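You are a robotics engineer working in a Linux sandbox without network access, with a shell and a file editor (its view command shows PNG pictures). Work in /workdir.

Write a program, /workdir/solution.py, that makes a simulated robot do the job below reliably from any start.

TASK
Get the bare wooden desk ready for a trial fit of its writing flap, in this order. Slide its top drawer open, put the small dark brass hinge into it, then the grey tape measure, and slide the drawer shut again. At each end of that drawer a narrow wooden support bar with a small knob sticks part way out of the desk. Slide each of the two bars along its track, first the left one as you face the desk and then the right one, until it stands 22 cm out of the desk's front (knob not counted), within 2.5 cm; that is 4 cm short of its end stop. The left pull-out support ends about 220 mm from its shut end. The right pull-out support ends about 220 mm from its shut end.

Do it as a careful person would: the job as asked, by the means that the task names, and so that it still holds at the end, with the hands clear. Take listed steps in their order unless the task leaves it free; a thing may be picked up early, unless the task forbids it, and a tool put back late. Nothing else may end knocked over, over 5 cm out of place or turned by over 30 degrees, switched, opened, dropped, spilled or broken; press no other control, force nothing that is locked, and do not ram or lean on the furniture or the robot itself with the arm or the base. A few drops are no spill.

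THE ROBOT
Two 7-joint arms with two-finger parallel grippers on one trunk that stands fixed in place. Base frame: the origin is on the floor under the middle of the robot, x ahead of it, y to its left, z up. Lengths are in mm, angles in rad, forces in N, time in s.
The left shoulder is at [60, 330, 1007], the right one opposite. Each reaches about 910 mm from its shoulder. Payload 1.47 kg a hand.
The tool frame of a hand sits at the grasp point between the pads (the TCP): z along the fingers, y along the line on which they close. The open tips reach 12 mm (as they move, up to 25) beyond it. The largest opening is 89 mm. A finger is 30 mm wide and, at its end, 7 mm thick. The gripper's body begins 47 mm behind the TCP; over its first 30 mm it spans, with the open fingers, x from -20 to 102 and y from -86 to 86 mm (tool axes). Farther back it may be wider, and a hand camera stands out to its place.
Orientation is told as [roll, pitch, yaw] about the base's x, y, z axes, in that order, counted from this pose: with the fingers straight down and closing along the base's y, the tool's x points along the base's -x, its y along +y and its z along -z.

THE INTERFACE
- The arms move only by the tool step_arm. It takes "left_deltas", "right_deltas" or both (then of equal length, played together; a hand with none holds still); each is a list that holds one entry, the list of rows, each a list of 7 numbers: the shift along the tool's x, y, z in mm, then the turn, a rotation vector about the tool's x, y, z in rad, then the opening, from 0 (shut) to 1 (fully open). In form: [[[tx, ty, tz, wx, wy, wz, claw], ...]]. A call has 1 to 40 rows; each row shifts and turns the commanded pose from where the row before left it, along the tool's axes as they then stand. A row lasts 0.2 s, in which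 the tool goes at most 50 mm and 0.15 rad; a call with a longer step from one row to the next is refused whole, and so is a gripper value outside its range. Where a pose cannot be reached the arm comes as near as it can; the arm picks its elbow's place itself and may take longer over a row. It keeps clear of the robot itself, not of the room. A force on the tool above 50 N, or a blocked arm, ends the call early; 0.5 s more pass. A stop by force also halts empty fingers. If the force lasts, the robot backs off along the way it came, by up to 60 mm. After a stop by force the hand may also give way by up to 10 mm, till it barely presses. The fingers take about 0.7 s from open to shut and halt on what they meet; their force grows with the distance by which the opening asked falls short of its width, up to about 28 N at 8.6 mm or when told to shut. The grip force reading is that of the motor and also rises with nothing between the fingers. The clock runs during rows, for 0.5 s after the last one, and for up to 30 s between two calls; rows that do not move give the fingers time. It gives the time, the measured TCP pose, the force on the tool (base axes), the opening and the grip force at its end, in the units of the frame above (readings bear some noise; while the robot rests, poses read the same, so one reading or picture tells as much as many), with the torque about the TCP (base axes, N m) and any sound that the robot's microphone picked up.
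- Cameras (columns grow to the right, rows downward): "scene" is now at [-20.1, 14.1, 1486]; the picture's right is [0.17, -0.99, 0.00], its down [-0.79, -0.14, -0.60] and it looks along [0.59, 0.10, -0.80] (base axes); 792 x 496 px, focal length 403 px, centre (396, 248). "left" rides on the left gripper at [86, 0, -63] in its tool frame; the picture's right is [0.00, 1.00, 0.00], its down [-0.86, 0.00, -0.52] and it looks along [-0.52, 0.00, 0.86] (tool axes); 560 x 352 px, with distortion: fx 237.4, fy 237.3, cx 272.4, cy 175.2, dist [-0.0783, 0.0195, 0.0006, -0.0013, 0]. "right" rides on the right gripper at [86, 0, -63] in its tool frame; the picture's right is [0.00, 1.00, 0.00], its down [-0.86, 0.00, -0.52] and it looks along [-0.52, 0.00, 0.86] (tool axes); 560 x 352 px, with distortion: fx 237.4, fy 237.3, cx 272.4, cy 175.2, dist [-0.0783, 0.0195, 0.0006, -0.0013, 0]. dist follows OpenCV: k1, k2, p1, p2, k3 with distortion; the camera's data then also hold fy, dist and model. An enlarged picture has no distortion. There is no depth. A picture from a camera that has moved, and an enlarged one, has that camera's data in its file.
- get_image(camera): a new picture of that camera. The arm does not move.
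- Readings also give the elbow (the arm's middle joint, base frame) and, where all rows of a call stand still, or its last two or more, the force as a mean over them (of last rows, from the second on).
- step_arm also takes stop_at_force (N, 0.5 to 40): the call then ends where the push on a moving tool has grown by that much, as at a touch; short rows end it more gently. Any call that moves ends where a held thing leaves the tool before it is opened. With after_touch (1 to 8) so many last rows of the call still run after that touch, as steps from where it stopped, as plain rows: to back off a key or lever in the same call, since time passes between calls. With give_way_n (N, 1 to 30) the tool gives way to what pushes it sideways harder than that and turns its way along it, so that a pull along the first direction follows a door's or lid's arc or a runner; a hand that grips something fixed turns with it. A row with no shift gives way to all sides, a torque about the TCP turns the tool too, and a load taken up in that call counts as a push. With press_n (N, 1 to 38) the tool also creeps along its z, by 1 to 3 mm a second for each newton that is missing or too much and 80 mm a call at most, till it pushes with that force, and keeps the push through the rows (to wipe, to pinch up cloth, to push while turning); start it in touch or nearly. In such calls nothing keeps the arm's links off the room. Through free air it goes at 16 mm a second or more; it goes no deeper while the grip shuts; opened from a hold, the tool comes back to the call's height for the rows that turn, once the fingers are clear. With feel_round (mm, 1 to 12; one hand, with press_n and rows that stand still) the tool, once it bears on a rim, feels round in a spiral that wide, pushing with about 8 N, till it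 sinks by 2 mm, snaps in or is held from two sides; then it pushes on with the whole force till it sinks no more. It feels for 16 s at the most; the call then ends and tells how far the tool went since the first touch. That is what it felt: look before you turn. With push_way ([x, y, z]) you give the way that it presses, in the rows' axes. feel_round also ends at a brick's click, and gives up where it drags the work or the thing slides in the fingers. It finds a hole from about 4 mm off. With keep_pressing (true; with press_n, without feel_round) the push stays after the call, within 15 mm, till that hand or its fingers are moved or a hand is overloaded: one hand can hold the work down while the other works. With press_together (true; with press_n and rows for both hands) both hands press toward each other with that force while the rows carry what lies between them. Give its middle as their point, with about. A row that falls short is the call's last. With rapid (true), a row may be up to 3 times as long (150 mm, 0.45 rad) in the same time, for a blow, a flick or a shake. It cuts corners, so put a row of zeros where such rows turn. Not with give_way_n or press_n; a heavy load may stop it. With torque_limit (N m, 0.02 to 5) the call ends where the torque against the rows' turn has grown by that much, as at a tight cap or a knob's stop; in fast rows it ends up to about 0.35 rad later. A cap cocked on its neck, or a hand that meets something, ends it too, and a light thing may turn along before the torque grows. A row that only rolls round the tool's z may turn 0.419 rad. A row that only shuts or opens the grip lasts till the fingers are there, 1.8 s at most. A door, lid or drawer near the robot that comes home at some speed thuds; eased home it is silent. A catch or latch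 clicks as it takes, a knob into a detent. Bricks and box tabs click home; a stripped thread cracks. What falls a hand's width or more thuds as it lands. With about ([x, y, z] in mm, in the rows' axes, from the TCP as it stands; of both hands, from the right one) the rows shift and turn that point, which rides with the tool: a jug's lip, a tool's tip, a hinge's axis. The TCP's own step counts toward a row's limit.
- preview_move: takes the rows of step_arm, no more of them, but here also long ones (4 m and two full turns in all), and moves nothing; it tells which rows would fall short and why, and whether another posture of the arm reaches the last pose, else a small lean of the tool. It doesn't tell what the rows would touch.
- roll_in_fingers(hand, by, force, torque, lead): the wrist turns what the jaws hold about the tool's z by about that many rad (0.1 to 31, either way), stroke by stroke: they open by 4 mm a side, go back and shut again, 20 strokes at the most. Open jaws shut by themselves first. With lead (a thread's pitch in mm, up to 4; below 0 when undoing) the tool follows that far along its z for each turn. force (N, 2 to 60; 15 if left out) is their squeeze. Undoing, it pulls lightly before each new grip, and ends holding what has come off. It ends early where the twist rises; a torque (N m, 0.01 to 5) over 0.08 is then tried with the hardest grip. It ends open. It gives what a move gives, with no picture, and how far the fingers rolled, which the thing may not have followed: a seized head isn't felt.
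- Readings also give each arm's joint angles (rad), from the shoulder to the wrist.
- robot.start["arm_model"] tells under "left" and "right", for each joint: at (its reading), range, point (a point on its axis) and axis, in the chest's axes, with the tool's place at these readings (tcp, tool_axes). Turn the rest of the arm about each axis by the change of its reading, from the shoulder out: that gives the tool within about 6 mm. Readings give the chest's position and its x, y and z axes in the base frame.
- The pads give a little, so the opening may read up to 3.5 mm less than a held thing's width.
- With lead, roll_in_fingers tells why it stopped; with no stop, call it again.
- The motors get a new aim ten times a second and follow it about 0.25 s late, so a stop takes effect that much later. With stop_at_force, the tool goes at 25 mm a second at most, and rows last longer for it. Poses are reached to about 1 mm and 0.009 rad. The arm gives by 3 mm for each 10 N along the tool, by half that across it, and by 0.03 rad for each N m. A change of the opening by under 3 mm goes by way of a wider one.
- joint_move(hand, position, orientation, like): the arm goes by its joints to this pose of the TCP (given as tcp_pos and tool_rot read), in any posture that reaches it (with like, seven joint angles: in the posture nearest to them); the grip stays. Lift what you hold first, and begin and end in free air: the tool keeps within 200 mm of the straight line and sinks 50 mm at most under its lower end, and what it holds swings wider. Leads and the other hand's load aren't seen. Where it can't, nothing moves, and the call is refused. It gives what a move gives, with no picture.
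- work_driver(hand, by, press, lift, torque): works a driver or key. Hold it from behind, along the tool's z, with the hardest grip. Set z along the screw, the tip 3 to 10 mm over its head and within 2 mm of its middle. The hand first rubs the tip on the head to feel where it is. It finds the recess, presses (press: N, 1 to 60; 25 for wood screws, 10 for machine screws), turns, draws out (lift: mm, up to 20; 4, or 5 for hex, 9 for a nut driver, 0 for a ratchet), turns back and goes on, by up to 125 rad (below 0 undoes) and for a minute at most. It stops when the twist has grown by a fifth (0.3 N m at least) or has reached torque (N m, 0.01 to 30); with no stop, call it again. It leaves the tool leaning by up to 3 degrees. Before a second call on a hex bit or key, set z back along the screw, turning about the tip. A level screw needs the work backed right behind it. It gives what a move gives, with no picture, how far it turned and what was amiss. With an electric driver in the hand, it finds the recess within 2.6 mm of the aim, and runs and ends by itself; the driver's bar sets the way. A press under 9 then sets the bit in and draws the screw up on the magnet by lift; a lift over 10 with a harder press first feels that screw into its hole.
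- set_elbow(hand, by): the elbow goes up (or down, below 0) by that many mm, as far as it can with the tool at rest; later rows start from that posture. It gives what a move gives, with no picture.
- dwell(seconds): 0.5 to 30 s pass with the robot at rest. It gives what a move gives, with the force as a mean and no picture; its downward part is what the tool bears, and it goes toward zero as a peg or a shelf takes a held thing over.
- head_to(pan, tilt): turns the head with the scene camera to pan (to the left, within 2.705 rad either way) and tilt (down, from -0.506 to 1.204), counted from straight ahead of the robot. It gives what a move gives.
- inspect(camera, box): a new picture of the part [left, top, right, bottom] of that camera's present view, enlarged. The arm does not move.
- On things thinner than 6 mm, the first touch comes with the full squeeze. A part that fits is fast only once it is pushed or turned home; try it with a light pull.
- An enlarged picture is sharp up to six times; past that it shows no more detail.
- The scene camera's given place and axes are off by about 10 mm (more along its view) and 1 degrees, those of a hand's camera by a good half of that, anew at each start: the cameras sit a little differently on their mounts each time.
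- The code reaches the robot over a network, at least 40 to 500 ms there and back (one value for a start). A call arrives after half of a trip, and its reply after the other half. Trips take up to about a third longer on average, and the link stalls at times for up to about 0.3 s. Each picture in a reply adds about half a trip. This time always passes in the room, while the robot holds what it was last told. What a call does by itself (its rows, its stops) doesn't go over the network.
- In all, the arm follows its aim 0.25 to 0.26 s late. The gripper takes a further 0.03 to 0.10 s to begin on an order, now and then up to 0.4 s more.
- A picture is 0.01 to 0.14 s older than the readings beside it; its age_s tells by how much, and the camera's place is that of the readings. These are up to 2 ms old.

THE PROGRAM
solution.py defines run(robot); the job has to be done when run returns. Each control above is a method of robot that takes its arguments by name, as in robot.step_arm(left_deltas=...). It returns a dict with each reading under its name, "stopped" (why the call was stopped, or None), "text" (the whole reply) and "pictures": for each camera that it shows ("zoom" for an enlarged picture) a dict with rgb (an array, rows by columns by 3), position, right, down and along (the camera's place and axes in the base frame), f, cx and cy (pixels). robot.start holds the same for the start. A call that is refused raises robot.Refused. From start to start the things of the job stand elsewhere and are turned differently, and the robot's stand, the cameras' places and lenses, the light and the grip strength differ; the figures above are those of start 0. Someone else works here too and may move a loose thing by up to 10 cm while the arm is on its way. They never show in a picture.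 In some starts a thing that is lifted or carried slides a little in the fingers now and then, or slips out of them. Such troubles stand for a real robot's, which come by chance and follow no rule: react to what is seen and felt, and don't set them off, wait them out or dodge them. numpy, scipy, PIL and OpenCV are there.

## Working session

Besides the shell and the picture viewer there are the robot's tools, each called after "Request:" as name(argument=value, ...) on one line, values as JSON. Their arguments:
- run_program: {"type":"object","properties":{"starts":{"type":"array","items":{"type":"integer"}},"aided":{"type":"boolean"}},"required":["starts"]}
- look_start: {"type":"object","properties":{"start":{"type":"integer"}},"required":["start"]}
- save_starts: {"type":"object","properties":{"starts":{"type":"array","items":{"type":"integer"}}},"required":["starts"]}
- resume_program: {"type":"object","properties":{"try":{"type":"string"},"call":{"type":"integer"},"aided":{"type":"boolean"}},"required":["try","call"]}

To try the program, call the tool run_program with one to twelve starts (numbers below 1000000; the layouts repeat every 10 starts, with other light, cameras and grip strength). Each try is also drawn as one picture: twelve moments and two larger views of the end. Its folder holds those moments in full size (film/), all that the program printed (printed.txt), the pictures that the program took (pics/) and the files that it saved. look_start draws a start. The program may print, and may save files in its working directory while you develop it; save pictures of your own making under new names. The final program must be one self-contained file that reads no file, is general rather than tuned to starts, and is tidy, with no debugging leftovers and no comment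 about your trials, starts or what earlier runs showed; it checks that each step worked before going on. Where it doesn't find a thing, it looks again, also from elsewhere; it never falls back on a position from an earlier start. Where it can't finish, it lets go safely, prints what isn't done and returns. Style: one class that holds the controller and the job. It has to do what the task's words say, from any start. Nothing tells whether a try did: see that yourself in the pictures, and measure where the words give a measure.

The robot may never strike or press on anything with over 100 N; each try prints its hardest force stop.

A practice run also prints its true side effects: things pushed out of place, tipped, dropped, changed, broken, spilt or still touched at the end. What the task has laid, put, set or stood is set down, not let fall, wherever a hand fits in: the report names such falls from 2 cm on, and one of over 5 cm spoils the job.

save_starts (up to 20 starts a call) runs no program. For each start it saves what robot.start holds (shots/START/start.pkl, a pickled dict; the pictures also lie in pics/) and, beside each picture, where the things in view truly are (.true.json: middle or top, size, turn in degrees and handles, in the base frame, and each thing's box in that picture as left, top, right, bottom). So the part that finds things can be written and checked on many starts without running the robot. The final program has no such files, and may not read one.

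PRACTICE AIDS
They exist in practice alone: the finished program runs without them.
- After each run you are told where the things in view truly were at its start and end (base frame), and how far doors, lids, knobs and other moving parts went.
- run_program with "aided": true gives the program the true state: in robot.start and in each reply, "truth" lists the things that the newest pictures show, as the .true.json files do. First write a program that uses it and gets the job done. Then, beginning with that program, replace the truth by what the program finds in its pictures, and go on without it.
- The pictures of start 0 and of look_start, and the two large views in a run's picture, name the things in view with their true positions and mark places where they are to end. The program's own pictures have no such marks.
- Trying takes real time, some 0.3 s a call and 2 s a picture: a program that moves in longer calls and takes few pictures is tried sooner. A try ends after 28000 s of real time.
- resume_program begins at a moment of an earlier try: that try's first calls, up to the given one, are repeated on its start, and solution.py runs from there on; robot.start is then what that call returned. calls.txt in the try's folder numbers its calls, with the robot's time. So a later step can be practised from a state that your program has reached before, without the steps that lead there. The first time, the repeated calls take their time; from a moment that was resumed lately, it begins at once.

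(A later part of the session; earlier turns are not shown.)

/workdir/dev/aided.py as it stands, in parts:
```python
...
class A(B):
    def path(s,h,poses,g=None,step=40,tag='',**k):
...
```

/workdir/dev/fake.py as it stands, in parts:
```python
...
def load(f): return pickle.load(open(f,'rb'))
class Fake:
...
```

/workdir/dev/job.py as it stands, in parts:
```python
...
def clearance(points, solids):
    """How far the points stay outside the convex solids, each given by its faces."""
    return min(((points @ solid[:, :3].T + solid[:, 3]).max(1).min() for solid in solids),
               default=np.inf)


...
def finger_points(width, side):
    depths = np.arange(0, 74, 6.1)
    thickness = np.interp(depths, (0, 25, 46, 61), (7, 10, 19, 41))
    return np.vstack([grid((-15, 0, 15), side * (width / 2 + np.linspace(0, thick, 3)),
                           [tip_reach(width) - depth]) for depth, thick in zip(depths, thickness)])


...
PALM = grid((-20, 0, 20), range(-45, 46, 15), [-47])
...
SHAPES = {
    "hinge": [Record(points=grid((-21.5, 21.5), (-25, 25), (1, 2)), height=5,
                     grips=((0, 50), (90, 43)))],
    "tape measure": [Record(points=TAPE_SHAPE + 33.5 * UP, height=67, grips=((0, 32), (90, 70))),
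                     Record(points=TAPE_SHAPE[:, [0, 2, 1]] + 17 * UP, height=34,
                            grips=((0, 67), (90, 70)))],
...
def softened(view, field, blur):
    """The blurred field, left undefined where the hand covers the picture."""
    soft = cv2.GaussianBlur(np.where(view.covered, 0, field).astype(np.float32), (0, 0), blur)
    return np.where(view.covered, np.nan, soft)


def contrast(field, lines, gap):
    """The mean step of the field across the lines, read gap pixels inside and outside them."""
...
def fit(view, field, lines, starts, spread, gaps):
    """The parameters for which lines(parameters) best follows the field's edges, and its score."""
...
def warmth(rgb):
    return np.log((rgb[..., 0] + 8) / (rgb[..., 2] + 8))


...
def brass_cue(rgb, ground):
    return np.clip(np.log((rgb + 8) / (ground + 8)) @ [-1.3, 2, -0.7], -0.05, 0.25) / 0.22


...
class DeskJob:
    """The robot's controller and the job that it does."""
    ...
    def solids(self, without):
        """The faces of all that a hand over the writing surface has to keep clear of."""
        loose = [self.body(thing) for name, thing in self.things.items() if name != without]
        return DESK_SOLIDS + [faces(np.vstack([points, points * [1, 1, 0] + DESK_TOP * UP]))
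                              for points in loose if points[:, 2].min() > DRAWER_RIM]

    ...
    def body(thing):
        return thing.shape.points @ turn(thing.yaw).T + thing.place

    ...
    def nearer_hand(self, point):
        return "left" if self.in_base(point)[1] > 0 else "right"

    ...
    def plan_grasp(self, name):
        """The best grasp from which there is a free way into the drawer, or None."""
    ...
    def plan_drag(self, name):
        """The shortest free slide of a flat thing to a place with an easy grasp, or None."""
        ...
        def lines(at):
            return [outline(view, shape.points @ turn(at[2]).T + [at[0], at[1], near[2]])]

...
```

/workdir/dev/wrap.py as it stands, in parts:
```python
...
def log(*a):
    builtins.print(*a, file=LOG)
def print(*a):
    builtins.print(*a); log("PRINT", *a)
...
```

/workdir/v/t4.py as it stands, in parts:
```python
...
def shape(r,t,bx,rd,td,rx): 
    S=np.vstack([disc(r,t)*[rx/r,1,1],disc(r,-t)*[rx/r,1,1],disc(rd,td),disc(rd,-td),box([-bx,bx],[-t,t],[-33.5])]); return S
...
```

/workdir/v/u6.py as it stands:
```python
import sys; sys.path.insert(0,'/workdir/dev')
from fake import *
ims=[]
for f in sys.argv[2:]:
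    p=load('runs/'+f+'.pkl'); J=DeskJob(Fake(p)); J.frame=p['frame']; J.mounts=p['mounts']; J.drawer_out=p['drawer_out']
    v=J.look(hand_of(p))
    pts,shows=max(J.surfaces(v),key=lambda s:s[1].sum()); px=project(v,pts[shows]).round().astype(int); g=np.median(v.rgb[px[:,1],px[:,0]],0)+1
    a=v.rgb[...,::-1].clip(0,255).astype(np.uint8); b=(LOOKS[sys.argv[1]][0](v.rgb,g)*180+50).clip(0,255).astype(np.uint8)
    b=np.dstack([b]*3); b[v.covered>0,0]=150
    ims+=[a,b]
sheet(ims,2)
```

View /workdir/v/a.png

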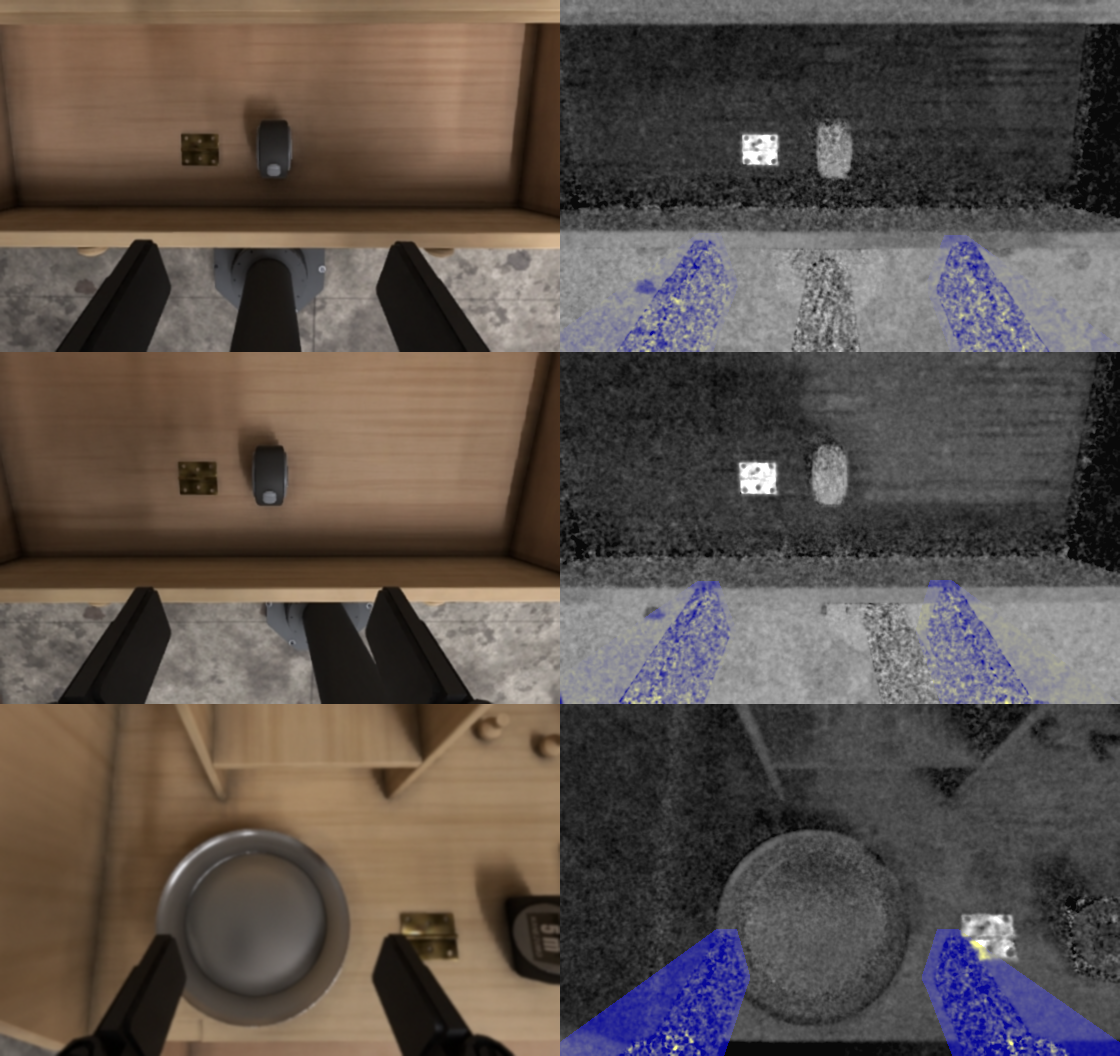

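```bash
cd /workdir && cat > dev/ed.py <<'EOF'
class Ed:
    def __init__(s,f='/workdir/dev/job.py'): s.f=f; s.s=open(f).read()
    def cut(s,a,b,new):
        i=s.s.index(a); j=s.s.index(b,i); s.s=s.s[:i]+new+s.s[j:]
    def rep(s,a,b):
        assert s.s.count(a)==1,(s.s.count(a),a); s.s=s.s.replace(a,b)
    def save(s): open(s.f,'w').write(s.s)
EOF
python - <<'EOF'
import sys; sys.path.insert(0,'dev')
from ed import Ed
e=Ed()
e.cut('def brass_cue','def dark_grey_cue','''def brass_cue(rgb, ground):
    olive = np.log((rgb + 8) / (ground + 8)) @ [-1.3, 2, -0.7]
    warm = np.clip((warmth(rgb) - warmth(ground) + 0.27) / 0.15, 0, 1)
    return np.clip(olive / 0.22, -0.2, 1.1) * warm


''')
e.cut('''        for part in (finger_points(width - 3, 1)''','''            cv2.fillConvexPoly''','''        fingers = [finger_points(width - 3, side) for side in (1, -1)]
        for part in [np.vstack([PALM, PALM - [60, 0, 0]])] + [
                part for finger in fingers for part in (finger[:72], finger[63:])]:
''')
e.save()
EOF
python v/u5.py; python v/u6.py hinge 014_start23/p15 014_start28/p28 014_start28/p10
```

```text
hinge
  k 0 good 51 [0.12, 0.16, 0.24, 0.33, 0.56] rough 6 [0.17, 0.18, 0.18] false 72 [0.05, 0.09, 0.11]
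  k 1 good 51 [0.16, 0.22, 0.32, 0.43, 0.73] rough 6 [0.21, 0.23, 0.23] false 72 [0.07, 0.11, 0.14]
  k 2 good 51 [0.19, 0.25, 0.37, 0.51, 0.82] rough 6 [0.23, 0.26, 0.26] false 72 [0.08, 0.12, 0.16]
  k 3 good 51 [0.19, 0.28, 0.43, 0.55, 0.84] rough 6 [0.24, 0.28, 0.28] false 72 [0.09, 0.14, 0.19]
    false runs/014_start23/p14.pkl [0.1, 0.13, 0.16, 0.19] [ 18.3  43.8 760. ]
    false runs/014_start29/p15.pkl [0.11, 0.14, 0.15, 0.16] [  16.1 -269.6  760. ]
    false runs/014_start27/p15.pkl [0.09, 0.12, 0.14, 0.16] [  14.3 -245.   760. ]
    low runs/014_start27/p14.pkl [0.12, 0.16, 0.19, 0.19] [-69.8  87.8 642. ]
    low runs/014_start26/p14.pkl [0.15, 0.19, 0.19, 0.19] [-66.1  87.1 642. ]
    low runs/014_start29/p12.pkl [0.16, 0.21, 0.25, 0.28] [-72.9  88.3 642. ]
tape measure
  k 0 good 49 [0.2, 0.25, 0.68, 0.7, 0.76] rough 75 [0.33, 0.37, 0.41] false 145 [0.08, 0.14, 0.15]
  k 1 good 49 [0.23, 0.33, 0.82, 0.85, 0.91] rough 75 [0.41, 0.46, 0.51] false 145 [0.1, 0.17, 0.19]
  k 2 good 49 [0.24, 0.37, 0.87, 0.9, 0.96] rough 75 [0.45, 0.51, 0.57] false 145 [0.12, 0.2, 0.23]
  k 3 good 49 [0.23, 0.38, 0.87, 0.91, 0.98] rough 75 [0.5, 0.57, 0.62] false 145 [0.12, 0.22, 0.27]
    false runs/014_start27/p09.pkl [0.15, 0.19, 0.23, 0.27] [ 71.7 223.9 760. ]
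    false runs/014_start27/p09.pkl [0.15, 0.19, 0.21, 0.24] [145.8 274.4 760. ]
    false runs/013_start20/p09.pkl [0.13, 0.17, 0.21, 0.24] [152.6 241.6 760. ]
    low runs/014_start27/p10.pkl [0.2, 0.23, 0.24, 0.23] [ 90.1   4.3 760. ]
    low runs/014_start28/p13.pkl [0.2, 0.24, 0.26, 0.26] [ 90.6  -0.3 760. ]
    low runs/014_start28/p10.pkl [0.25, 0.33, 0.37, 0.38] [ 93.    2.2 760. ]
dish
  k 0 good 27 [0.14, 0.18, 0.21, 0.23, 0.55] rough 10 [0.05, 0.22, 0.22] false 71 [0.08, 0.15, 0.15]
  k 1 good 27 [0.13, 0.18, 0.22, 0.24, 0.66] rough 10 [0.06, 0.23, 0.23] false 71 [0.11, 0.18, 0.2]
  k 2 good 27 [0.12, 0.18, 0.22, 0.24, 0.68] rough 10 [0.07, 0.23, 0.23] false 71 [0.13, 0.2, 0.23]
  k 3 good 27 [0.1, 0.16, 0.2, 0.22, 0.68] rough 10 [0.07, 0.21, 0.21] false 71 [0.15, 0.23, 0.26]
    false runs/014_start29/p16.pkl [0.15, 0.2, 0.23, 0.26] [-54.6 -43.9 642. ]
    false runs/014_start26/p16.pkl [0.15, 0.19, 0.22, 0.25] [-57.7 -50.8 642. ]
    false runs/013_start20/p16.pkl [0.15, 0.2, 0.22, 0.24] [-78.4 -33.1 642. ]
    low runs/014_start23/p10.pkl [0.14, 0.13, 0.12, 0.1] [104.6 246.4 760. ]
    low runs/013_start20/p12.pkl [0.18, 0.19, 0.18, 0.17] [103.7 248.6 760. ]
    low runs/013_start20/p07.pkl [0.18, 0.18, 0.18, 0.17] [103.7 246.8 760. ]
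```

View /workdir/v/a.png

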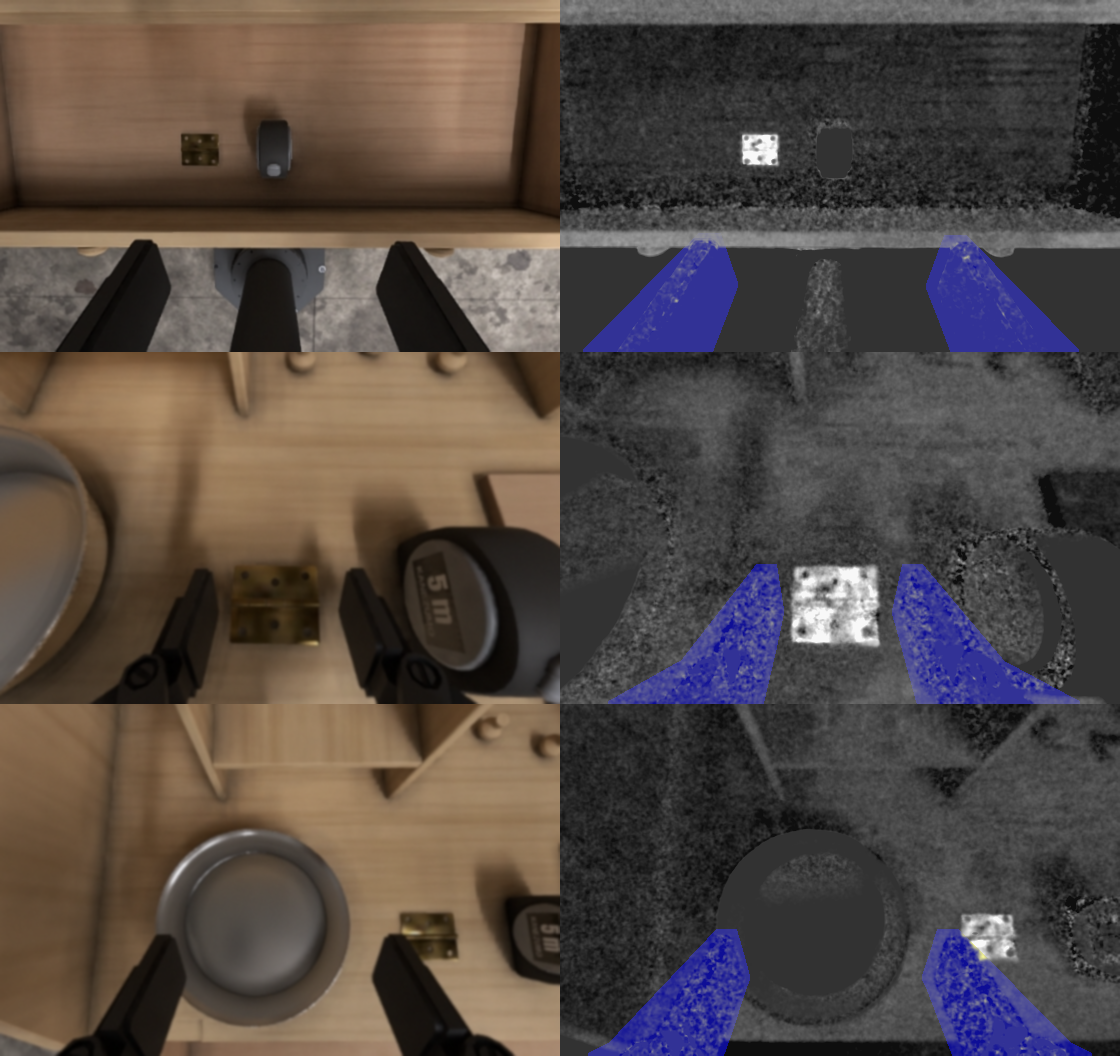

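```bash
cd /workdir && grep -n -B12 -A45 "LOST" runs/008_start28/log.txt | cut -c1-220 | head -110; cat runs/008_start28/printed.txt | head
```

```text
21- ->[747.0, 190.0, 856.8] left t 45.3 [749.3, 191.1, 858.3] [-0.003, 0.175, -3.142] F [-0.5, -0.2, 0.0] w 88.6 0.0 q [-0.019, 0.829, 0.356, 1.234, -0.365, 0.967, 0.391] stop None
22-    brass hinge [735.0, 190.0, 762.0] 180.0 0 t 45.3
23- ->[747.0, 190.0, 796.8] left t 46.9 [748.2, 190.1, 795.2] [0.006, 0.175, -3.14] F [0.0, 0.2, -0.3] w 66.1 0.1 q [-0.012, 0.908, 0.326, 1.283, -0.382, 0.838, 0.41] stop None
24-    brass hinge [735.0, 190.0, 762.0] 180.0 0 t 46.9
25- ->[747.0, 190.0, 789.8] left t 48.9 [746.7, 191.0, 790.2] [-0.004, 0.174, -3.141] F [-0.3, -0.1, -0.5] w 66.1 0.0 q [-0.007, 0.908, 0.319, 1.293, -0.389, 0.827, 0.419] stop None
26-touch ->[747.0, 190.0, 775.8] left t 51.0 [747.1, 188.9, 782.1] [0.0, 0.175, 3.141] F [0.2, 1.1, 0.5] w 66.1 0.4 q [-0.003, 0.925, 0.316, 1.288, -0.389, 0.815, 0.419] stop stopped in row 7 (left hand): the force on th
27- ->[747.1, 188.9, 784.1] left t 52.4 [746.9, 188.9, 784.6] [0.0, 0.175, -3.142] F [-0.2, 1.2, 1.1] w 54.0 0.0 q [-0.003, 0.92, 0.318, 1.288, -0.389, 0.819, 0.419] stop None
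28-grip left t 54.2 [747.2, 189.2, 785.3] [0.0, 0.174, 3.142] F [0.3, 0.1, 2.6] w 50.0 27.5 q [-0.003, 0.918, 0.318, 1.288, -0.387, 0.82, 0.417] stop None
29-lift ->[747.2, 189.2, 820.3] left t 55.9 [747.4, 189.4, 818.7] [0.0, 0.173, 3.142] F [0.1, 0.2, -0.7] w 50.0 27.9 q [-0.009, 0.869, 0.328, 1.278, -0.367, 0.881, 0.401] stop None
30-    brass hinge [736.0, 190.0, 797.0] -180.0 0 t 55.9
31-carry ->[541.0, 210.0, 677.3] left t 60.1 [539.3, 210.4, 681.4] [-0.002, 0.171, -3.142] F [0.6, -0.1, 0.1] w 0.0 22.1 q [0.051, 0.611, 0.129, 2.225, -0.623, 0.173, 0.759] stop stopped in row 15 (left hand): the held t
32-    brass hinge [529.0, 219.0, 645.0] 176.0 0 t 60.1
33:LOST time: 60.1
34-left_tcp_pos: [539.3, 210.4, 681.4]
35-left_tool_rot: [-0.002, 0.171, -3.142]
36-left_ft_force: [0.6, -0.1, 0.1]
37-left_moment: [0.02, -0.02, 0.03]
38-left_grip_width: 0.0
39-left_grasp_force: 22.1
40-left_joint angles: [0.051, 0.611, 0.129, 2.225, -0.623, 0.173, 0.759]
41-left_elbow: [270.8, 314.9, 1216.3]
42-right_tcp_pos: [210.5, -569.8, 1049.7]
43-right_tool_rot: [0.002, 0.0, 3.14]
44-right_ft_force: [-0.4, -0.2, 0.4]
45-right_moment: [-0.03, 0.01, 0.01]
46-right_grip_width: 88.8
47-right_grasp_force: 0.0
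48-right_joint angles: [-0.487, -0.742, -0.365, 2.382, -0.246, 1.468, -0.735]
49-right_elbow: [-90.6, -272.7, 1255.3]
50-left joints allow a turn about the tool's z of: [4.189, -3.665]
51-chest position: [0.1, 0.0, 1007.1]
52-chest axes: [[1.0, 0.0, -0.0001], [0.0, 1.0, 0.0], [0.0001, 0.0, 1.0]]
53-head pan, tilt: [0.157, 0.85]
54-stopped in row 15 (left hand): the held thing left the tool; the commanded pose is now the measured one
55- ->[539.3, 210.4, 900.0] left t 62.4 [537.1, 209.6, 899.3] [0.0, 0.166, -3.14] F [0.1, 0.3, -1.1] w 88.8 0.0 q [-0.218, 0.061, 0.483, 2.231, -0.11, 0.7, 0.342] stop None
56-ready ->[330.0, 330.0, 1050.0] left t 64.7 [332.6, 332.1, 1049.9] [0.002, 0.011, 3.14] F [0.8, -0.4, 0.2] w 88.8 0.0 q [-0.255, -0.742, 0.169, 2.419, 0.119, 1.447, -0.145] stop None
57-jm left t 67.0 [210.7, 569.5, 1050.4] [0.0, 0.002, 3.142] F [0.6, 0.4, -0.8] w 88.8 0.1 q [-0.482, -0.744, -0.368, 2.381, -0.246, 1.471, -0.733] stop None
58-    brass hinge [529.0, 219.0, 645.0] 176.0 0 t 67.0
59-    brass hinge [529.0, 219.0, 645.0] 176.0 0 t 67.0
60-tilt 10 left
61- ->[541.0, 218.2, 891.8] left t 72.4 [538.6, 221.4, 892.3] [0.0, 0.169, 3.072] F [-0.7, 0.1, 0.2] w 88.8 0.0 q [-0.279, 0.066, 0.513, 2.251, -0.098, 0.667, 0.234] stop None
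62-    brass hinge [529.0, 219.0, 645.0] 176.0 0 t 72.4
63- ->[541.0, 218.2, 856.8] left t 74.3 [543.1, 216.9, 857.1] [-0.002, 0.178, 3.072] F [0.4, 0.5, 0.8] w 88.8 0.0 q [-0.255, 0.155, 0.494, 2.272, -0.194, 0.565, 0.312] stop None
64-    brass hinge [529.0, 219.0, 645.0] 176.0 0 t 74.3
65- ->[541.0, 218.2, 796.8] left t 75.9 [541.4, 215.8, 794.3] [-0.002, 0.178, 3.07] F [-0.1, -0.6, -0.2] w 65.6 0.1 q [-0.188, 0.305, 0.408, 2.297, -0.368, 0.408, 0.449] stop None
66-    brass hinge [529.0, 219.0, 645.0] 176.0 0 t 75.9
67- ->[541.0, 218.2, 789.8] left t 77.2 [540.7, 218.7, 790.1] [0.0, 0.171, 3.072] F [0.5, -0.4, -0.2] w 65.6 0.1 q [-0.194, 0.316, 0.407, 2.297, -0.367, 0.407, 0.438] stop None
68-touch ->[541.0, 218.2, 775.8] left t 79.6 [540.0, 218.5, 775.6] [0.0, 0.17, 3.072] F [0.5, -0.5, 0.4] w 65.6 0.1 q [-0.169, 0.351, 0.375, 2.297, -0.405, 0.372, 0.471] stop None
69- ->[540.0, 218.5, 777.6] left t 81.0 [540.1, 218.2, 777.9] [0.007, 0.181, 3.072] F [0.2, 0.2, 0.1] w 53.5 0.0 q [-0.176, 0.344, 0.379, 2.307, -0.4, 0.358, 0.466] stop None
70-grip left t 82.3 [540.0, 218.2, 777.8] [0.007, 0.179, 3.072] F [0.2, 0.2, 1.0] w 0.0 22.9 q [-0.176, 0.344, 0.379, 2.307, -0.4, 0.358, 0.466] stop None
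71-lift ->[540.0, 218.2, 812.8] left t 84.0 [538.5, 218.6, 811.9] [-0.002, 0.178, 3.07] F [0.7, 0.3, 0.3] w 0.0 22.5 q [-0.216, 0.25, 0.438, 2.311, -0.305, 0.445, 0.396] stop None
72-    brass hinge [529.0, 219.0, 645.0] 176.0 0 t 84.0
73-carry ->[541.0, 210.0, 669.8] left t 86.5 [542.4, 210.5, 672.6] [0.0, 0.173, -3.14] F [0.9, 0.8, 2.0] w 0.0 23.0 q [0.045, 0.644, 0.127, 2.201, -0.665, 0.162, 0.794] stop None
74-    brass hinge [529.0, 218.0, 645.0] 176.0 0 t 86.5
75:LOST time: 86.5
76-left_tcp_pos: [542.4, 210.5, 672.6]
77-left_tool_rot: [0.0, 0.173, -3.14]
78-left_ft_force: [0.9, 0.8, 2.0]
79-left_moment: [0.02, 0.0, 0.0]
80-left_grip_width: 0.0
81-left_grasp_force: 23.0
82-left_joint angles: [0.045, 0.644, 0.127, 2.201, -0.665, 0.162, 0.794]
83-left_elbow: [276.6, 310.6, 1210.0]
84-right_tcp_pos: [210.4, -569.8, 1049.8]
85-right_tool_rot: [0.002, 0.002, 3.142]
86-right_ft_force: [0.1, -0.3, 0.6]
87-right_moment: [0.01, -0.01, 0.03]
88-right_grip_width: 88.8
89-right_grasp_force: 0.2
90-right_joint angles: [-0.487, -0.742, -0.365, 2.384, -0.246, 1.468, -0.735]
91-right_elbow: [-90.6, -272.7, 1255.3]
92-left joints allow a turn about the tool's z of: [4.189, -3.665]
93-chest position: [0.0, 0.0, 1007.1]
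94-chest axes: [[1.0, 0.0, 0.0], [0.0, 1.0, 0.0], [0.0, 0.0, 1.0]]
95-head pan, tilt: [0.157, 0.85]
96- ->[542.4, 210.5, 900.0] left t 88.8 [542.1, 207.8, 896.1] [0.0, 0.176, 3.14] F [0.4, 0.4, -0.2] w 88.9 0.1 q [-0.241, 0.082, 0.508, 2.224, -0.136, 0.681, 0.36] stop None
97-ready ->[330.0, 330.0, 1050.0] left t 91.1 [329.7, 330.8, 1051.3] [0.003, 0.0, 3.142] F [-0.2, 0.7, -0.2] w 88.9 0.1 q [-0.276, -0.744, 0.185, 2.412, 0.129, 1.466, -0.152] stop None
98-jm left t 92.8 [209.2, 570.5, 1049.6] [0.002, 0.002, 3.14] F [0.1, 1.0, -1.1] w 88.9 0.1 q [-0.475, -0.745, -0.377, 2.381, -0.25, 1.473, -0.735] stop None
99-    brass hinge [529.0, 218.0, 645.0] 176.0 0 t 92.8
100-    brass hinge [529.0, 218.0, 645.0] 176.0 0 t 92.8
101-tilt 10 left
102- ->[541.0, 217.2, 891.8] left t 98.2 [542.7, 220.8, 890.7] [-0.002, 0.169, 3.068] F [0.2, 0.5, 0.1] w 88.9 0.1 q [-0.265, 0.084, 0.501, 2.238, -0.11, 0.665, 0.239] stop None
103-    brass hinge [529.0, 218.0, 645.0] 176.0 0 t 98.2
104- ->[541.0, 217.2, 856.8] left t 100.1 [540.6, 214.1, 857.3] [-0.003, 0.178, 3.077] F [-1.3, -0.6, -0.2] w 88.9 0.0 q [-0.239, 0.15, 0.485, 2.278, -0.194, 0.565, 0.326] stop None
105-    brass hinge [529.0, 218.0, 645.0] 176.0 0 t 100.1
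106- ->[541.0, 217.2, 796.8] left t 101.7 [539.8, 217.8, 797.1] [0.005, 0.176, 3.068] F [0.0, -0.2, 0.8] w 65.9 0.0 q [-0.199, 0.293, 0.415, 2.306, -0.337, 0.412, 0.414] stop None
107-    brass hinge [529.0, 218.0, 645.0] 176.0 0 t 101.7
108- ->[541.0, 217.2, 789.8] left t 103.0 [540.9, 217.1, 789.4] [-0.004, 0.173, 3.077] F [-0.4, 0.0, -0.2] w 65.9 0.1 q [-0.173, 0.316, 0.387, 2.297, -0.372, 0.403, 0.456] stop None
109-touch ->[541.0, 217.2, 775.8] left t 105.2 [542.9, 216.9, 774.9] [-0.004, 0.173, 3.069] F [0.4, 0.0, -0.5] w 65.9 0.1 q [-0.152, 0.36, 0.36, 2.286, -0.41, 0.374, 0.475] stop None
110- ->[542.9, 216.9, 776.9] left t 106.6 [542.9, 216.8, 777.5] [0.005, 0.175, 3.07] F [-0.5, 0.2, 0.2] w 53.9 0.1 q [-0.164, 0.353, 0.372, 2.29, -0.393, 0.37, 0.459] stop None
111-grip left t 108.1 [542.9, 216.8, 777.4] [0.005, 0.175, 3.07] F [-0.5, 0.1, -1.4] w 0.0 22.3 q [-0.164, 0.353, 0.372, 2.29, -0.393, 0.37, 0.459] stop None
112-lift ->[542.9, 216.8, 812.4] left t 109.8 [541.8, 216.6, 812.9] [0.005, 0.175, 3.07] F [0.5, -0.4, -0.1] w 0.0 23.0 q [-0.211, 0.258, 0.436, 2.295, -0.293, 0.454, 0.384] stop None
113-    brass hinge [529.0, 218.0, 645.0] 176.0 0 t 109.8
114-carry ->[541.0, 210.0, 669.4] left t 112.7 [541.9, 211.5, 672.7] [-0.004, 0.173, -3.136] F [0.3, 0.3, 1.5] w 0.0 22.7 q [0.052, 0.642, 0.12, 2.203, -0.667, 0.162, 0.799] stop stopped in row 7 (left hand): the force o
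115-    brass hinge [530.0, 218.0, 645.0] 176.0 0 t 112.7
116:LOST time: 112.7
117-left_tcp_pos: [541.9, 211.5, 672.7]
118-left_tool_rot: [-0.004, 0.173, -3.136]
119-left_ft_force: [0.3, 0.3, 1.5]
120-left_moment: [0.0, 0.02, 0.01]
121-left_grip_width: 0.0
122-left_grasp_force: 22.7
123-left_joint angles: [0.052, 0.642, 0.12, 2.203, -0.667, 0.162, 0.799]
124-left_elbow: [278.8, 312.2, 1212.1]
125-right_tcp_pos: [210.3, -569.8, 1049.8]
126-right_tool_rot: [0.002, 0.002, 3.14]
127-right_ft_force: [0.7, 0.0, -0.1]
128-right_moment: [0.01, 0.03, -0.03]
129-right_grip_width: 88.8
130-right_grasp_force: 0.1
```

```bash
cd /workdir && python - <<'EOF'
import sys; sys.path.insert(0,'dev')
from ed import Ed
e=Ed()
e.rep('''        at, score = max((refine([at + [0, 0, yaw]], gaps=(2 * gap, gap))
                         for yaw in ((0, 90) if shape.grips else [0])), key=lambda fit: fit[1])
''','''        at, _ = max((refine([at + [0, 0, yaw]], gaps=(2 * gap, gap))
                     for yaw in ((0, 90) if shape.grips else [0])), key=lambda found: found[1])
        score = contrast(softened(view, field, 0.6 * gap), lines(at), 2 * gap)
''')
e.rep('''(brass_cue, 0.2, 1.5), "tape measure": (dark_grey_cue, 0.32, 3.0),
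         "dish": (steel_cue, 0.22, 5.0)}''','''(brass_cue, 0.22, 1.5), "tape measure": (dark_grey_cue, 0.35, 3.0),
         "dish": (steel_cue, 0.26, 5.0)}''')
e.rep("product((0, 230, -230), (110, -self.drawer_out / 2, 30 - self.drawer_out))","product((0, 230, -230), (55, -self.drawer_out / 2, 130, 30 - self.drawer_out))")
e.save()
EOF
cat dev/job.py dev/wrap.py > solution.py
cat > v/mc.py <<'EOF'
import sys; sys.path.insert(0,'/workdir/dev')
from fake import *
import collections
LAY=[(618,212),(690,150),(668,64),(568,-8),(668,-84),(668,299),(718,222),(668,-69),(633,100),(718,298)]
rng=np.random.default_rng(int(sys.argv[2])); name={'h':'hinge','t':'tape measure'}[sys.argv[1]]
def th(n,x,y,yaw,k=0): return Record(place=np.array([x,y,760.]),yaw=yaw,shape=SHAPES[n][k],score=1)
st=load('runs/013_start20/p07.pkl')
out=[]
while len(out)<int(sys.argv[3]):
    l=rng.integers(10); J=DeskJob(Fake(st)); J.frame=(np.array([LAY[l][0]+22.,LAY[l][1],0]),np.eye(3)); J.drawer_out=240
    J.things={'hinge':th('hinge',90,90,0),'tape measure':th('tape measure',90,0,0),'dish':th('dish',105,250,0)}
    if name!='hinge': del J.things['hinge']
    r=rng.uniform(30,100); a=rng.uniform(0,2*np.pi); t=J.things[name]; t.place=t.place+[r*np.cos(a),r*np.sin(a),0]; t.yaw=rng.uniform(0,180)
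    b=J.body(t)
    if b[:,0].min()<0 or clearance(np.vstack([b,t.place+[0,0,2]]),J.solids(name))<3: continue
    J.busy=J.nearer_hand(t.place); t0=time.time()
    p=J.plan_grasp(name); kind='grasp'
    if p is None:
        kind='none'
        if name=='hinge':
            p=J.plan_drag(name); kind='drag' if p else 'none'
    out.append((l,*t.place[:2],t.yaw,kind,p and p.cost,p and getattr(p,'tilt',None),p and getattr(p,'yaw',None),p and getattr(p,'size',None),p and getattr(p,'shift',None),time.time()-t0))
print(collections.Counter(o[4] for o in out), 'max time',max(o[-1] for o in out))
print(collections.Counter((o[6],o[8]) for o in out if o[4]=='grasp'))
for o in out:
    if o[4]=='none': print('L%d %.0f %.0f yaw %.0f'%o[:4])
pickle.dump(out,open(f'v/mc_{sys.argv[1]}.pkl','wb'))
EOF
(python v/mc.py h 1 300 > v/mc_h.txt 2>&1; python v/mc.py t 1 300 > v/mc_t.txt 2>&1) &
sleep 1
```

```text
(no output)
```

Request:
run_program(starts=[30,31,32,33,34,35,36,37,38,39], aided=true)

```text
start 30: the program ran to its end; ended at 247 s after 116 calls; force stops 0; side effects: none; picture: runs/015_start30/film.png
truly, at the start (base frame, mm): top desk drawer middle [811.0, 212.0, 670.0], slid to 0.0 (shut 0.0, open 300.0); brass hinge middle [721.0, 302.0, 762.0], turned 180.0 degrees; tape measure middle [730.0, 212.0, 793.0], turned 180.0 degrees; left pull-out support middle [749.0, 600.0, 686.0], slid to 100.0 (shut 0.0, open 260.0); right pull-out support middle [749.0, -176.0, 686.0], slid to 100.0 (shut 0.0, open 260.0); steel parts dish middle [745.0, 462.0, 781.0], turned 180.0 degrees; dusty shelf board middle [745.0, 12.0, 764.0], turned -89.0 degrees
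truly, at the end (base frame, mm): top desk drawer middle [811.0, 212.0, 670.0], slid to 0.0 (shut 0.0, open 300.0); left pull-out support middle [631.0, 600.0, 686.0], slid to 218.1 (shut 0.0, open 260.0); right pull-out support middle [631.0, -176.0, 686.0], slid to 217.7 (shut 0.0, open 260.0)
truly, parts that move: top desk drawer slides from 0 (shut) to 300 (open) mm: 0 at the start, 0 to 237.8 on the way, 0 at the end; left pull-out support slides from 0 (shut) to 260 (open) mm: 100 at the start, 100 to 218.1 on the way, 218.1 at the end; right pull-out support slides from 0 (shut) to 260 (open) mm: 100 at the start, 100 to 217.7 on the way, 217.7 at the end; second desk drawer slides from 0 (shut) to 300 (open) mm: 0 at the start, 0 to 0 on the way, 0 at the end; third desk drawer slides from 0 (shut) to 300 (open) mm: 0 at the start, 0 to 0 on the way, 0 at the end
The left bar stands 220 mm out.
The right bar stands 218 mm out.
The job is done.

start 31: the program ran to its end; ended at 244 s after 119 calls; force stops 0; side effects: none; picture: runs/015_start31/film.png
truly, at the start (base frame, mm): top desk drawer middle [883.0, 150.0, 670.0], slid to 0.0 (shut 0.0, open 300.0); brass hinge middle [792.0, 240.0, 762.0], turned 180.0 degrees; tape measure middle [802.0, 150.0, 793.0], turned -180.0 degrees; left pull-out support middle [821.0, 538.0, 686.0], slid to 100.0 (shut 0.0, open 260.0); right pull-out support middle [821.0, -238.0, 686.0], slid to 100.0 (shut 0.0, open 260.0); dusty shelf board middle [817.0, -50.0, 764.0], turned -89.0 degrees
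truly, at the end (base frame, mm): top desk drawer middle [883.0, 150.0, 670.0], slid to 0.0 (shut 0.0, open 300.0); left pull-out support middle [700.0, 538.0, 686.0], slid to 221.0 (shut 0.0, open 260.0); right pull-out support middle [703.0, -238.0, 686.0], slid to 217.7 (shut 0.0, open 260.0)
truly, parts that move: top desk drawer slides from 0 (shut) to 300 (open) mm: 0 at the start, 0 to 238.4 on the way, 0 at the end; left pull-out support slides from 0 (shut) to 260 (open) mm: 100 at the start, 100 to 221 on the way, 221 at the end; right pull-out support slides from 0 (shut) to 260 (open) mm: 100 at the start, 100 to 217.7 on the way, 217.7 at the end; second desk drawer slides from 0 (shut) to 300 (open) mm: 0 at the start, 0 to 0 on the way, 0 at the end; third desk drawer slides from 0 (shut) to 300 (open) mm: 0 at the start, 0 to 0 on the way, 0 at the end
The left bar stands 220 mm out.
The right bar stands 221 mm out.
The job is done.

start 32: the program ran to its end; ended at 266 s after 119 calls; force stops 0; side effects: none; picture: runs/015_start32/film.png
truly, at the start (base frame, mm): top desk drawer middle [861.0, 64.0, 670.0], slid to 0.0 (shut 0.0, open 300.0); brass hinge middle [771.0, 154.0, 762.0], turned 180.0 degrees; tape measure middle [780.0, 64.0, 793.0], turned 180.0 degrees; left pull-out support middle [799.0, 452.0, 686.0], slid to 100.0 (shut 0.0, open 260.0); right pull-out support middle [799.0, -324.0, 686.0], slid to 100.0 (shut 0.0, open 260.0); dusty shelf board middle [795.0, -136.0, 764.0], turned -89.0 degrees; steel parts dish middle [795.0, 314.0, 781.0], turned 180.0 degrees; yellow buffing cloth middle [1016.0, -155.0, 1061.0]
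truly, at the end (base frame, mm): top desk drawer middle [861.0, 64.0, 670.0], slid to 0.0 (shut 0.0, open 300.0); left pull-out support middle [683.0, 452.0, 686.0], slid to 216.4 (shut 0.0, open 260.0); right pull-out support middle [681.0, -324.0, 686.0], slid to 217.7 (shut 0.0, open 260.0)
truly, parts that move: top desk drawer slides from 0 (shut) to 300 (open) mm: 0 at the start, 0 to 237.5 on the way, 0 at the end; left pull-out support slides from 0 (shut) to 260 (open) mm: 100 at the start, 100 to 216.4 on the way, 216.4 at the end; right pull-out support slides from 0 (shut) to 260 (open) mm: 100 at the start, 100 to 217.7 on the way, 217.7 at the end; second desk drawer slides from 0 (shut) to 300 (open) mm: 0 at the start, 0 to 0 on the way, 0 at the end; third desk drawer slides from 0 (shut) to 300 (open) mm: 0 at the start, 0 to 0 on the way, 0 at the end
The left bar stands 220 mm out.
The right bar stands 218 mm out.
The job is done.

start 33: the program ran to its end; ended at 272 s after 122 calls; force stops 0; side effects: none; picture: runs/015_start33/film.png
truly, at the start (base frame, mm): top desk drawer middle [761.0, -8.0, 670.0], slid to 0.0 (shut 0.0, open 300.0); brass hinge middle [671.0, 82.0, 762.0], turned 180.0 degrees; tape measure middle [680.0, -8.0, 793.0], turned 180.0 degrees; left pull-out support middle [699.0, 380.0, 686.0], slid to 100.0 (shut 0.0, open 260.0); right pull-out support middle [699.0, -396.0, 686.0], slid to 100.0 (shut 0.0, open 260.0); dusty shelf board middle [695.0, -208.0, 764.0], turned -89.0 degrees; steel parts dish middle [695.0, 242.0, 781.0], turned 180.0 degrees; yellow buffing cloth middle [916.0, -355.0, 1061.0]
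truly, at the end (base frame, mm): top desk drawer middle [761.0, -8.0, 670.0], slid to 0.0 (shut 0.0, open 300.0); left pull-out support middle [581.0, 380.0, 686.0], slid to 217.5 (shut 0.0, open 260.0); right pull-out support middle [580.0, -396.0, 686.0], slid to 219.1 (shut 0.0, open 260.0)
truly, parts that move: top desk drawer slides from 0 (shut) to 300 (open) mm: 0 at the start, 0 to 207.2 on the way, 0 at the end; left pull-out support slides from 0 (shut) to 260 (open) mm: 100 at the start, 100 to 217.5 on the way, 217.5 at the end; right pull-out support slides from 0 (shut) to 260 (open) mm: 100 at the start, 100 to 219.1 on the way, 219.1 at the end; second desk drawer slides from 0 (shut) to 300 (open) mm: 0 at the start, 0 to 0 on the way, 0 at the end; third desk drawer slides from 0 (shut) to 300 (open) mm: 0 at the start, 0 to 0 on the way, 0 at the end
The left bar stands 220 mm out.
The right bar stands 221 mm out.
The job is done.

start 34: the program ran to its end; ended at 262 s after 122 calls; force stops 0; side effects: none; picture: runs/015_start34/film.png
truly, at the start (base frame, mm): top desk drawer middle [861.0, -84.0, 670.0], slid to 0.0 (shut 0.0, open 300.0); brass hinge middle [771.0, 6.0, 762.0], turned 180.0 degrees; tape measure middle [780.0, -84.0, 793.0], turned 180.0 degrees; left pull-out support middle [799.0, 304.0, 686.0], slid to 100.0 (shut 0.0, open 260.0); right pull-out support middle [799.0, -472.0, 686.0], slid to 100.0 (shut 0.0, open 260.0); steel parts dish middle [795.0, 166.0, 781.0], turned 180.0 degrees; dusty shelf board middle [795.0, -284.0, 764.0], turned -89.0 degrees
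truly, at the end (base frame, mm): top desk drawer middle [861.0, -84.0, 670.0], slid to 0.0 (shut 0.0, open 300.0); left pull-out support middle [681.0, 304.0, 686.0], slid to 218.3 (shut 0.0, open 260.0); right pull-out support middle [681.0, -472.0, 686.0], slid to 217.5 (shut 0.0, open 260.0)
truly, parts that move: top desk drawer slides from 0 (shut) to 300 (open) mm: 0 at the start, 0 to 236.1 on the way, 0 at the end; left pull-out support slides from 0 (shut) to 260 (open) mm: 100 at the start, 100 to 218.3 on the way, 218.3 at the end; right pull-out support slides from 0 (shut) to 260 (open) mm: 100 at the start, 100 to 217.5 on the way, 217.5 at the end; second desk drawer slides from 0 (shut) to 300 (open) mm: 0 at the start, 0 to 0 on the way, 0 at the end; third desk drawer slides from 0 (shut) to 300 (open) mm: 0 at the start, 0 to 0 on the way, 0 at the end
The left bar stands 221 mm out.
The right bar stands 219 mm out.
The job is done.

start 35: the program ran to its end; ended at 222 s after 116 calls; force stops 0; side effects: none; picture: runs/015_start35/film.png
truly, at the start (base frame, mm): top desk drawer middle [861.0, 299.0, 670.0], slid to 0.0 (shut 0.0, open 300.0); brass hinge middle [771.0, 389.0, 762.0], turned 180.0 degrees; tape measure middle [780.0, 299.0, 793.0], turned 180.0 degrees; left pull-out support middle [799.0, 687.0, 686.0], slid to 100.0 (shut 0.0, open 260.0); right pull-out support middle [799.0, -89.0, 686.0], slid to 100.0 (shut 0.0, open 260.0); dusty shelf board middle [795.0, 99.0, 764.0], turned -89.0 degrees; steel parts dish middle [795.0, 549.0, 781.0], turned 180.0 degrees
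truly, at the end (base frame, mm): top desk drawer middle [861.0, 299.0, 670.0], slid to 0.0 (shut 0.0, open 300.0); left pull-out support middle [681.0, 687.0, 686.0], slid to 217.7 (shut 0.0, open 260.0); right pull-out support middle [677.0, -89.0, 686.0], slid to 221.5 (shut 0.0, open 260.0)
truly, parts that move: top desk drawer slides from 0 (shut) to 300 (open) mm: 0 at the start, 0 to 237.2 on the way, 0 at the end; left pull-out support slides from 0 (shut) to 260 (open) mm: 100 at the start, 100 to 217.7 on the way, 217.7 at the end; right pull-out support slides from 0 (shut) to 260 (open) mm: 100 at the start, 100 to 221.5 on the way, 221.5 at the end; second desk drawer slides from 0 (shut) to 300 (open) mm: 0 at the start, 0 to 0 on the way, 0 at the end; third desk drawer slides from 0 (shut) to 300 (open) mm: 0 at the start, 0 to 0 on the way, 0 at the end
The left bar stands 219 mm out.
The right bar stands 220 mm out.
The job is done.

start 36: the program ran to its end; ended at 232 s after 116 calls; force stops 0; side effects: none; picture: runs/015_start36/film.png
truly, at the start (base frame, mm): top desk drawer middle [911.0, 222.0, 670.0], slid to 0.0 (shut 0.0, open 300.0); brass hinge middle [820.0, 312.0, 762.0], turned 180.0 degrees; tape measure middle [830.0, 222.0, 793.0], turned -180.0 degrees; left pull-out support middle [849.0, 610.0, 686.0], slid to 100.0 (shut 0.0, open 260.0); right pull-out support middle [849.0, -166.0, 686.0], slid to 100.0 (shut 0.0, open 260.0); dusty shelf board middle [845.0, 22.0, 764.0], turned -89.0 degrees; steel parts dish middle [845.0, 472.0, 781.0], turned -180.0 degrees
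truly, at the end (base frame, mm): top desk drawer middle [911.0, 222.0, 670.0], slid to 0.0 (shut 0.0, open 300.0); left pull-out support middle [731.0, 610.0, 686.0], slid to 217.7 (shut 0.0, open 260.0); right pull-out support middle [731.0, -166.0, 686.0], slid to 217.7 (shut 0.0, open 260.0)
truly, parts that move: top desk drawer slides from 0 (shut) to 300 (open) mm: 0 at the start, 0 to 236.7 on the way, 0 at the end; left pull-out support slides from 0 (shut) to 260 (open) mm: 100 at the start, 100 to 217.7 on the way, 217.7 at the end; right pull-out support slides from 0 (shut) to 260 (open) mm: 100 at the start, 100 to 217.7 on the way, 217.7 at the end; second desk drawer slides from 0 (shut) to 300 (open) mm: 0 at the start, 0 to 0 on the way, 0 at the end; third desk drawer slides from 0 (shut) to 300 (open) mm: 0 at the start, 0 to 0 on the way, 0 at the end
The left bar stands 220 mm out.
The right bar stands 219 mm out.
The job is done.

start 37: the program ran to its end; ended at 273 s after 124 calls; force stops 0; side effects: none; picture: runs/015_start37/film.png
truly, at the start (base frame, mm): top desk drawer middle [861.0, -69.0, 670.0], slid to 0.0 (shut 0.0, open 300.0); brass hinge middle [771.0, 21.0, 762.0], turned 180.0 degrees; tape measure middle [780.0, -69.0, 793.0], turned 180.0 degrees; left pull-out support middle [799.0, 319.0, 686.0], slid to 100.0 (shut 0.0, open 260.0); right pull-out support middle [799.0, -457.0, 686.0], slid to 100.0 (shut 0.0, open 260.0); steel parts dish middle [795.0, 181.0, 781.0], turned 180.0 degrees
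truly, at the end (base frame, mm): top desk drawer middle [861.0, -69.0, 670.0], slid to 0.0 (shut 0.0, open 300.0); left pull-out support middle [680.0, 319.0, 686.0], slid to 218.9 (shut 0.0, open 260.0); right pull-out support middle [682.0, -457.0, 686.0], slid to 216.9 (shut 0.0, open 260.0)
truly, parts that move: top desk drawer slides from 0 (shut) to 300 (open) mm: 0 at the start, 0 to 236.6 on the way, 0 at the end; left pull-out support slides from 0 (shut) to 260 (open) mm: 100 at the start, 100 to 218.9 on the way, 218.9 at the end; right pull-out support slides from 0 (shut) to 260 (open) mm: 100 at the start, 100 to 216.9 on the way, 216.9 at the end; second desk drawer slides from 0 (shut) to 300 (open) mm: 0 at the start, 0 to 0 on the way, 0 at the end; third desk drawer slides from 0 (shut) to 300 (open) mm: 0 at the start, 0 to 0 on the way, 0 at the end
Trying to put the hinge into the drawer: it has slipped out of the fingers.
The left bar stands 221 mm out.
The right bar stands 220 mm out.
The job is done.

start 38: the program ran to its end; ended at 219 s after 119 calls; force stops 0; side effects: none; picture: runs/015_start38/film.png
truly, at the start (base frame, mm): top desk drawer middle [826.0, 100.0, 670.0], slid to 0.0 (shut 0.0, open 300.0); brass hinge middle [736.0, 190.0, 762.0], turned 180.0 degrees; tape measure middle [745.0, 100.0, 793.0], turned 180.0 degrees; left pull-out support middle [764.0, 488.0, 686.0], slid to 100.0 (shut 0.0, open 260.0); right pull-out support middle [764.0, -288.0, 686.0], slid to 100.0 (shut 0.0, open 260.0); dusty shelf board middle [760.0, -100.0, 764.0], turned -89.0 degrees
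truly, at the end (base frame, mm): top desk drawer middle [826.0, 100.0, 670.0], slid to 0.0 (shut 0.0, open 300.0); left pull-out support middle [643.0, 488.0, 686.0], slid to 220.7 (shut 0.0, open 260.0); right pull-out support middle [644.0, -288.0, 686.0], slid to 220.1 (shut 0.0, open 260.0)
truly, parts that move: top desk drawer slides from 0 (shut) to 300 (open) mm: 0 at the start, 0 to 235.9 on the way, 0 at the end; left pull-out support slides from 0 (shut) to 260 (open) mm: 100 at the start, 100 to 220.7 on the way, 220.7 at the end; right pull-out support slides from 0 (shut) to 260 (open) mm: 100 at the start, 100 to 220.1 on the way, 220.1 at the end; second desk drawer slides from 0 (shut) to 300 (open) mm: 0 at the start, 0 to 0 on the way, 0 at the end; third desk drawer slides from 0 (shut) to 300 (open) mm: 0 at the start, 0 to 0 on the way, 0 at the end
The left bar stands 221 mm out.
The right bar stands 220 mm out.
The job is done.

start 39: the program ran to its end; ended at 225 s after 116 calls; force stops 0; side effects: none; picture: runs/015_start39/film.png
truly, at the start (base frame, mm): top desk drawer middle [911.0, 298.0, 670.0], slid to 0.0 (shut 0.0, open 300.0); brass hinge middle [820.0, 388.0, 762.0], turned 180.0 degrees; tape measure middle [830.0, 298.0, 793.0], turned -180.0 degrees; left pull-out support middle [849.0, 686.0, 686.0], slid to 100.0 (shut 0.0, open 260.0); right pull-out support middle [849.0, -90.0, 686.0], slid to 100.0 (shut 0.0, open 260.0)
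truly, at the end (base frame, mm): top desk drawer middle [911.0, 298.0, 670.0], slid to 0.0 (shut 0.0, open 300.0); left pull-out support middle [731.0, 686.0, 686.0], slid to 217.4 (shut 0.0, open 260.0); right pull-out support middle [731.0, -90.0, 686.0], slid to 217.5 (shut 0.0, open 260.0)
truly, parts that move: top desk drawer slides from 0 (shut) to 300 (open) mm: 0 at the start, 0 to 236.9 on the way, 0 at the end; left pull-out support slides from 0 (shut) to 260 (open) mm: 100 at the start, 100 to 217.4 on the way, 217.4 at the end; right pull-out support slides from 0 (shut) to 260 (open) mm: 100 at the start, 100 to 217.5 on the way, 217.5 at the end; second desk drawer slides from 0 (shut) to 300 (open) mm: 0 at the start, 0 to 0 on the way, 0 at the end; third desk drawer slides from 0 (shut) to 300 (open) mm: 0 at the start, 0 to 0 on the way, 0 at the end
The left bar stands 219 mm out.
The right bar stands 220 mm out.
The job is done.
```

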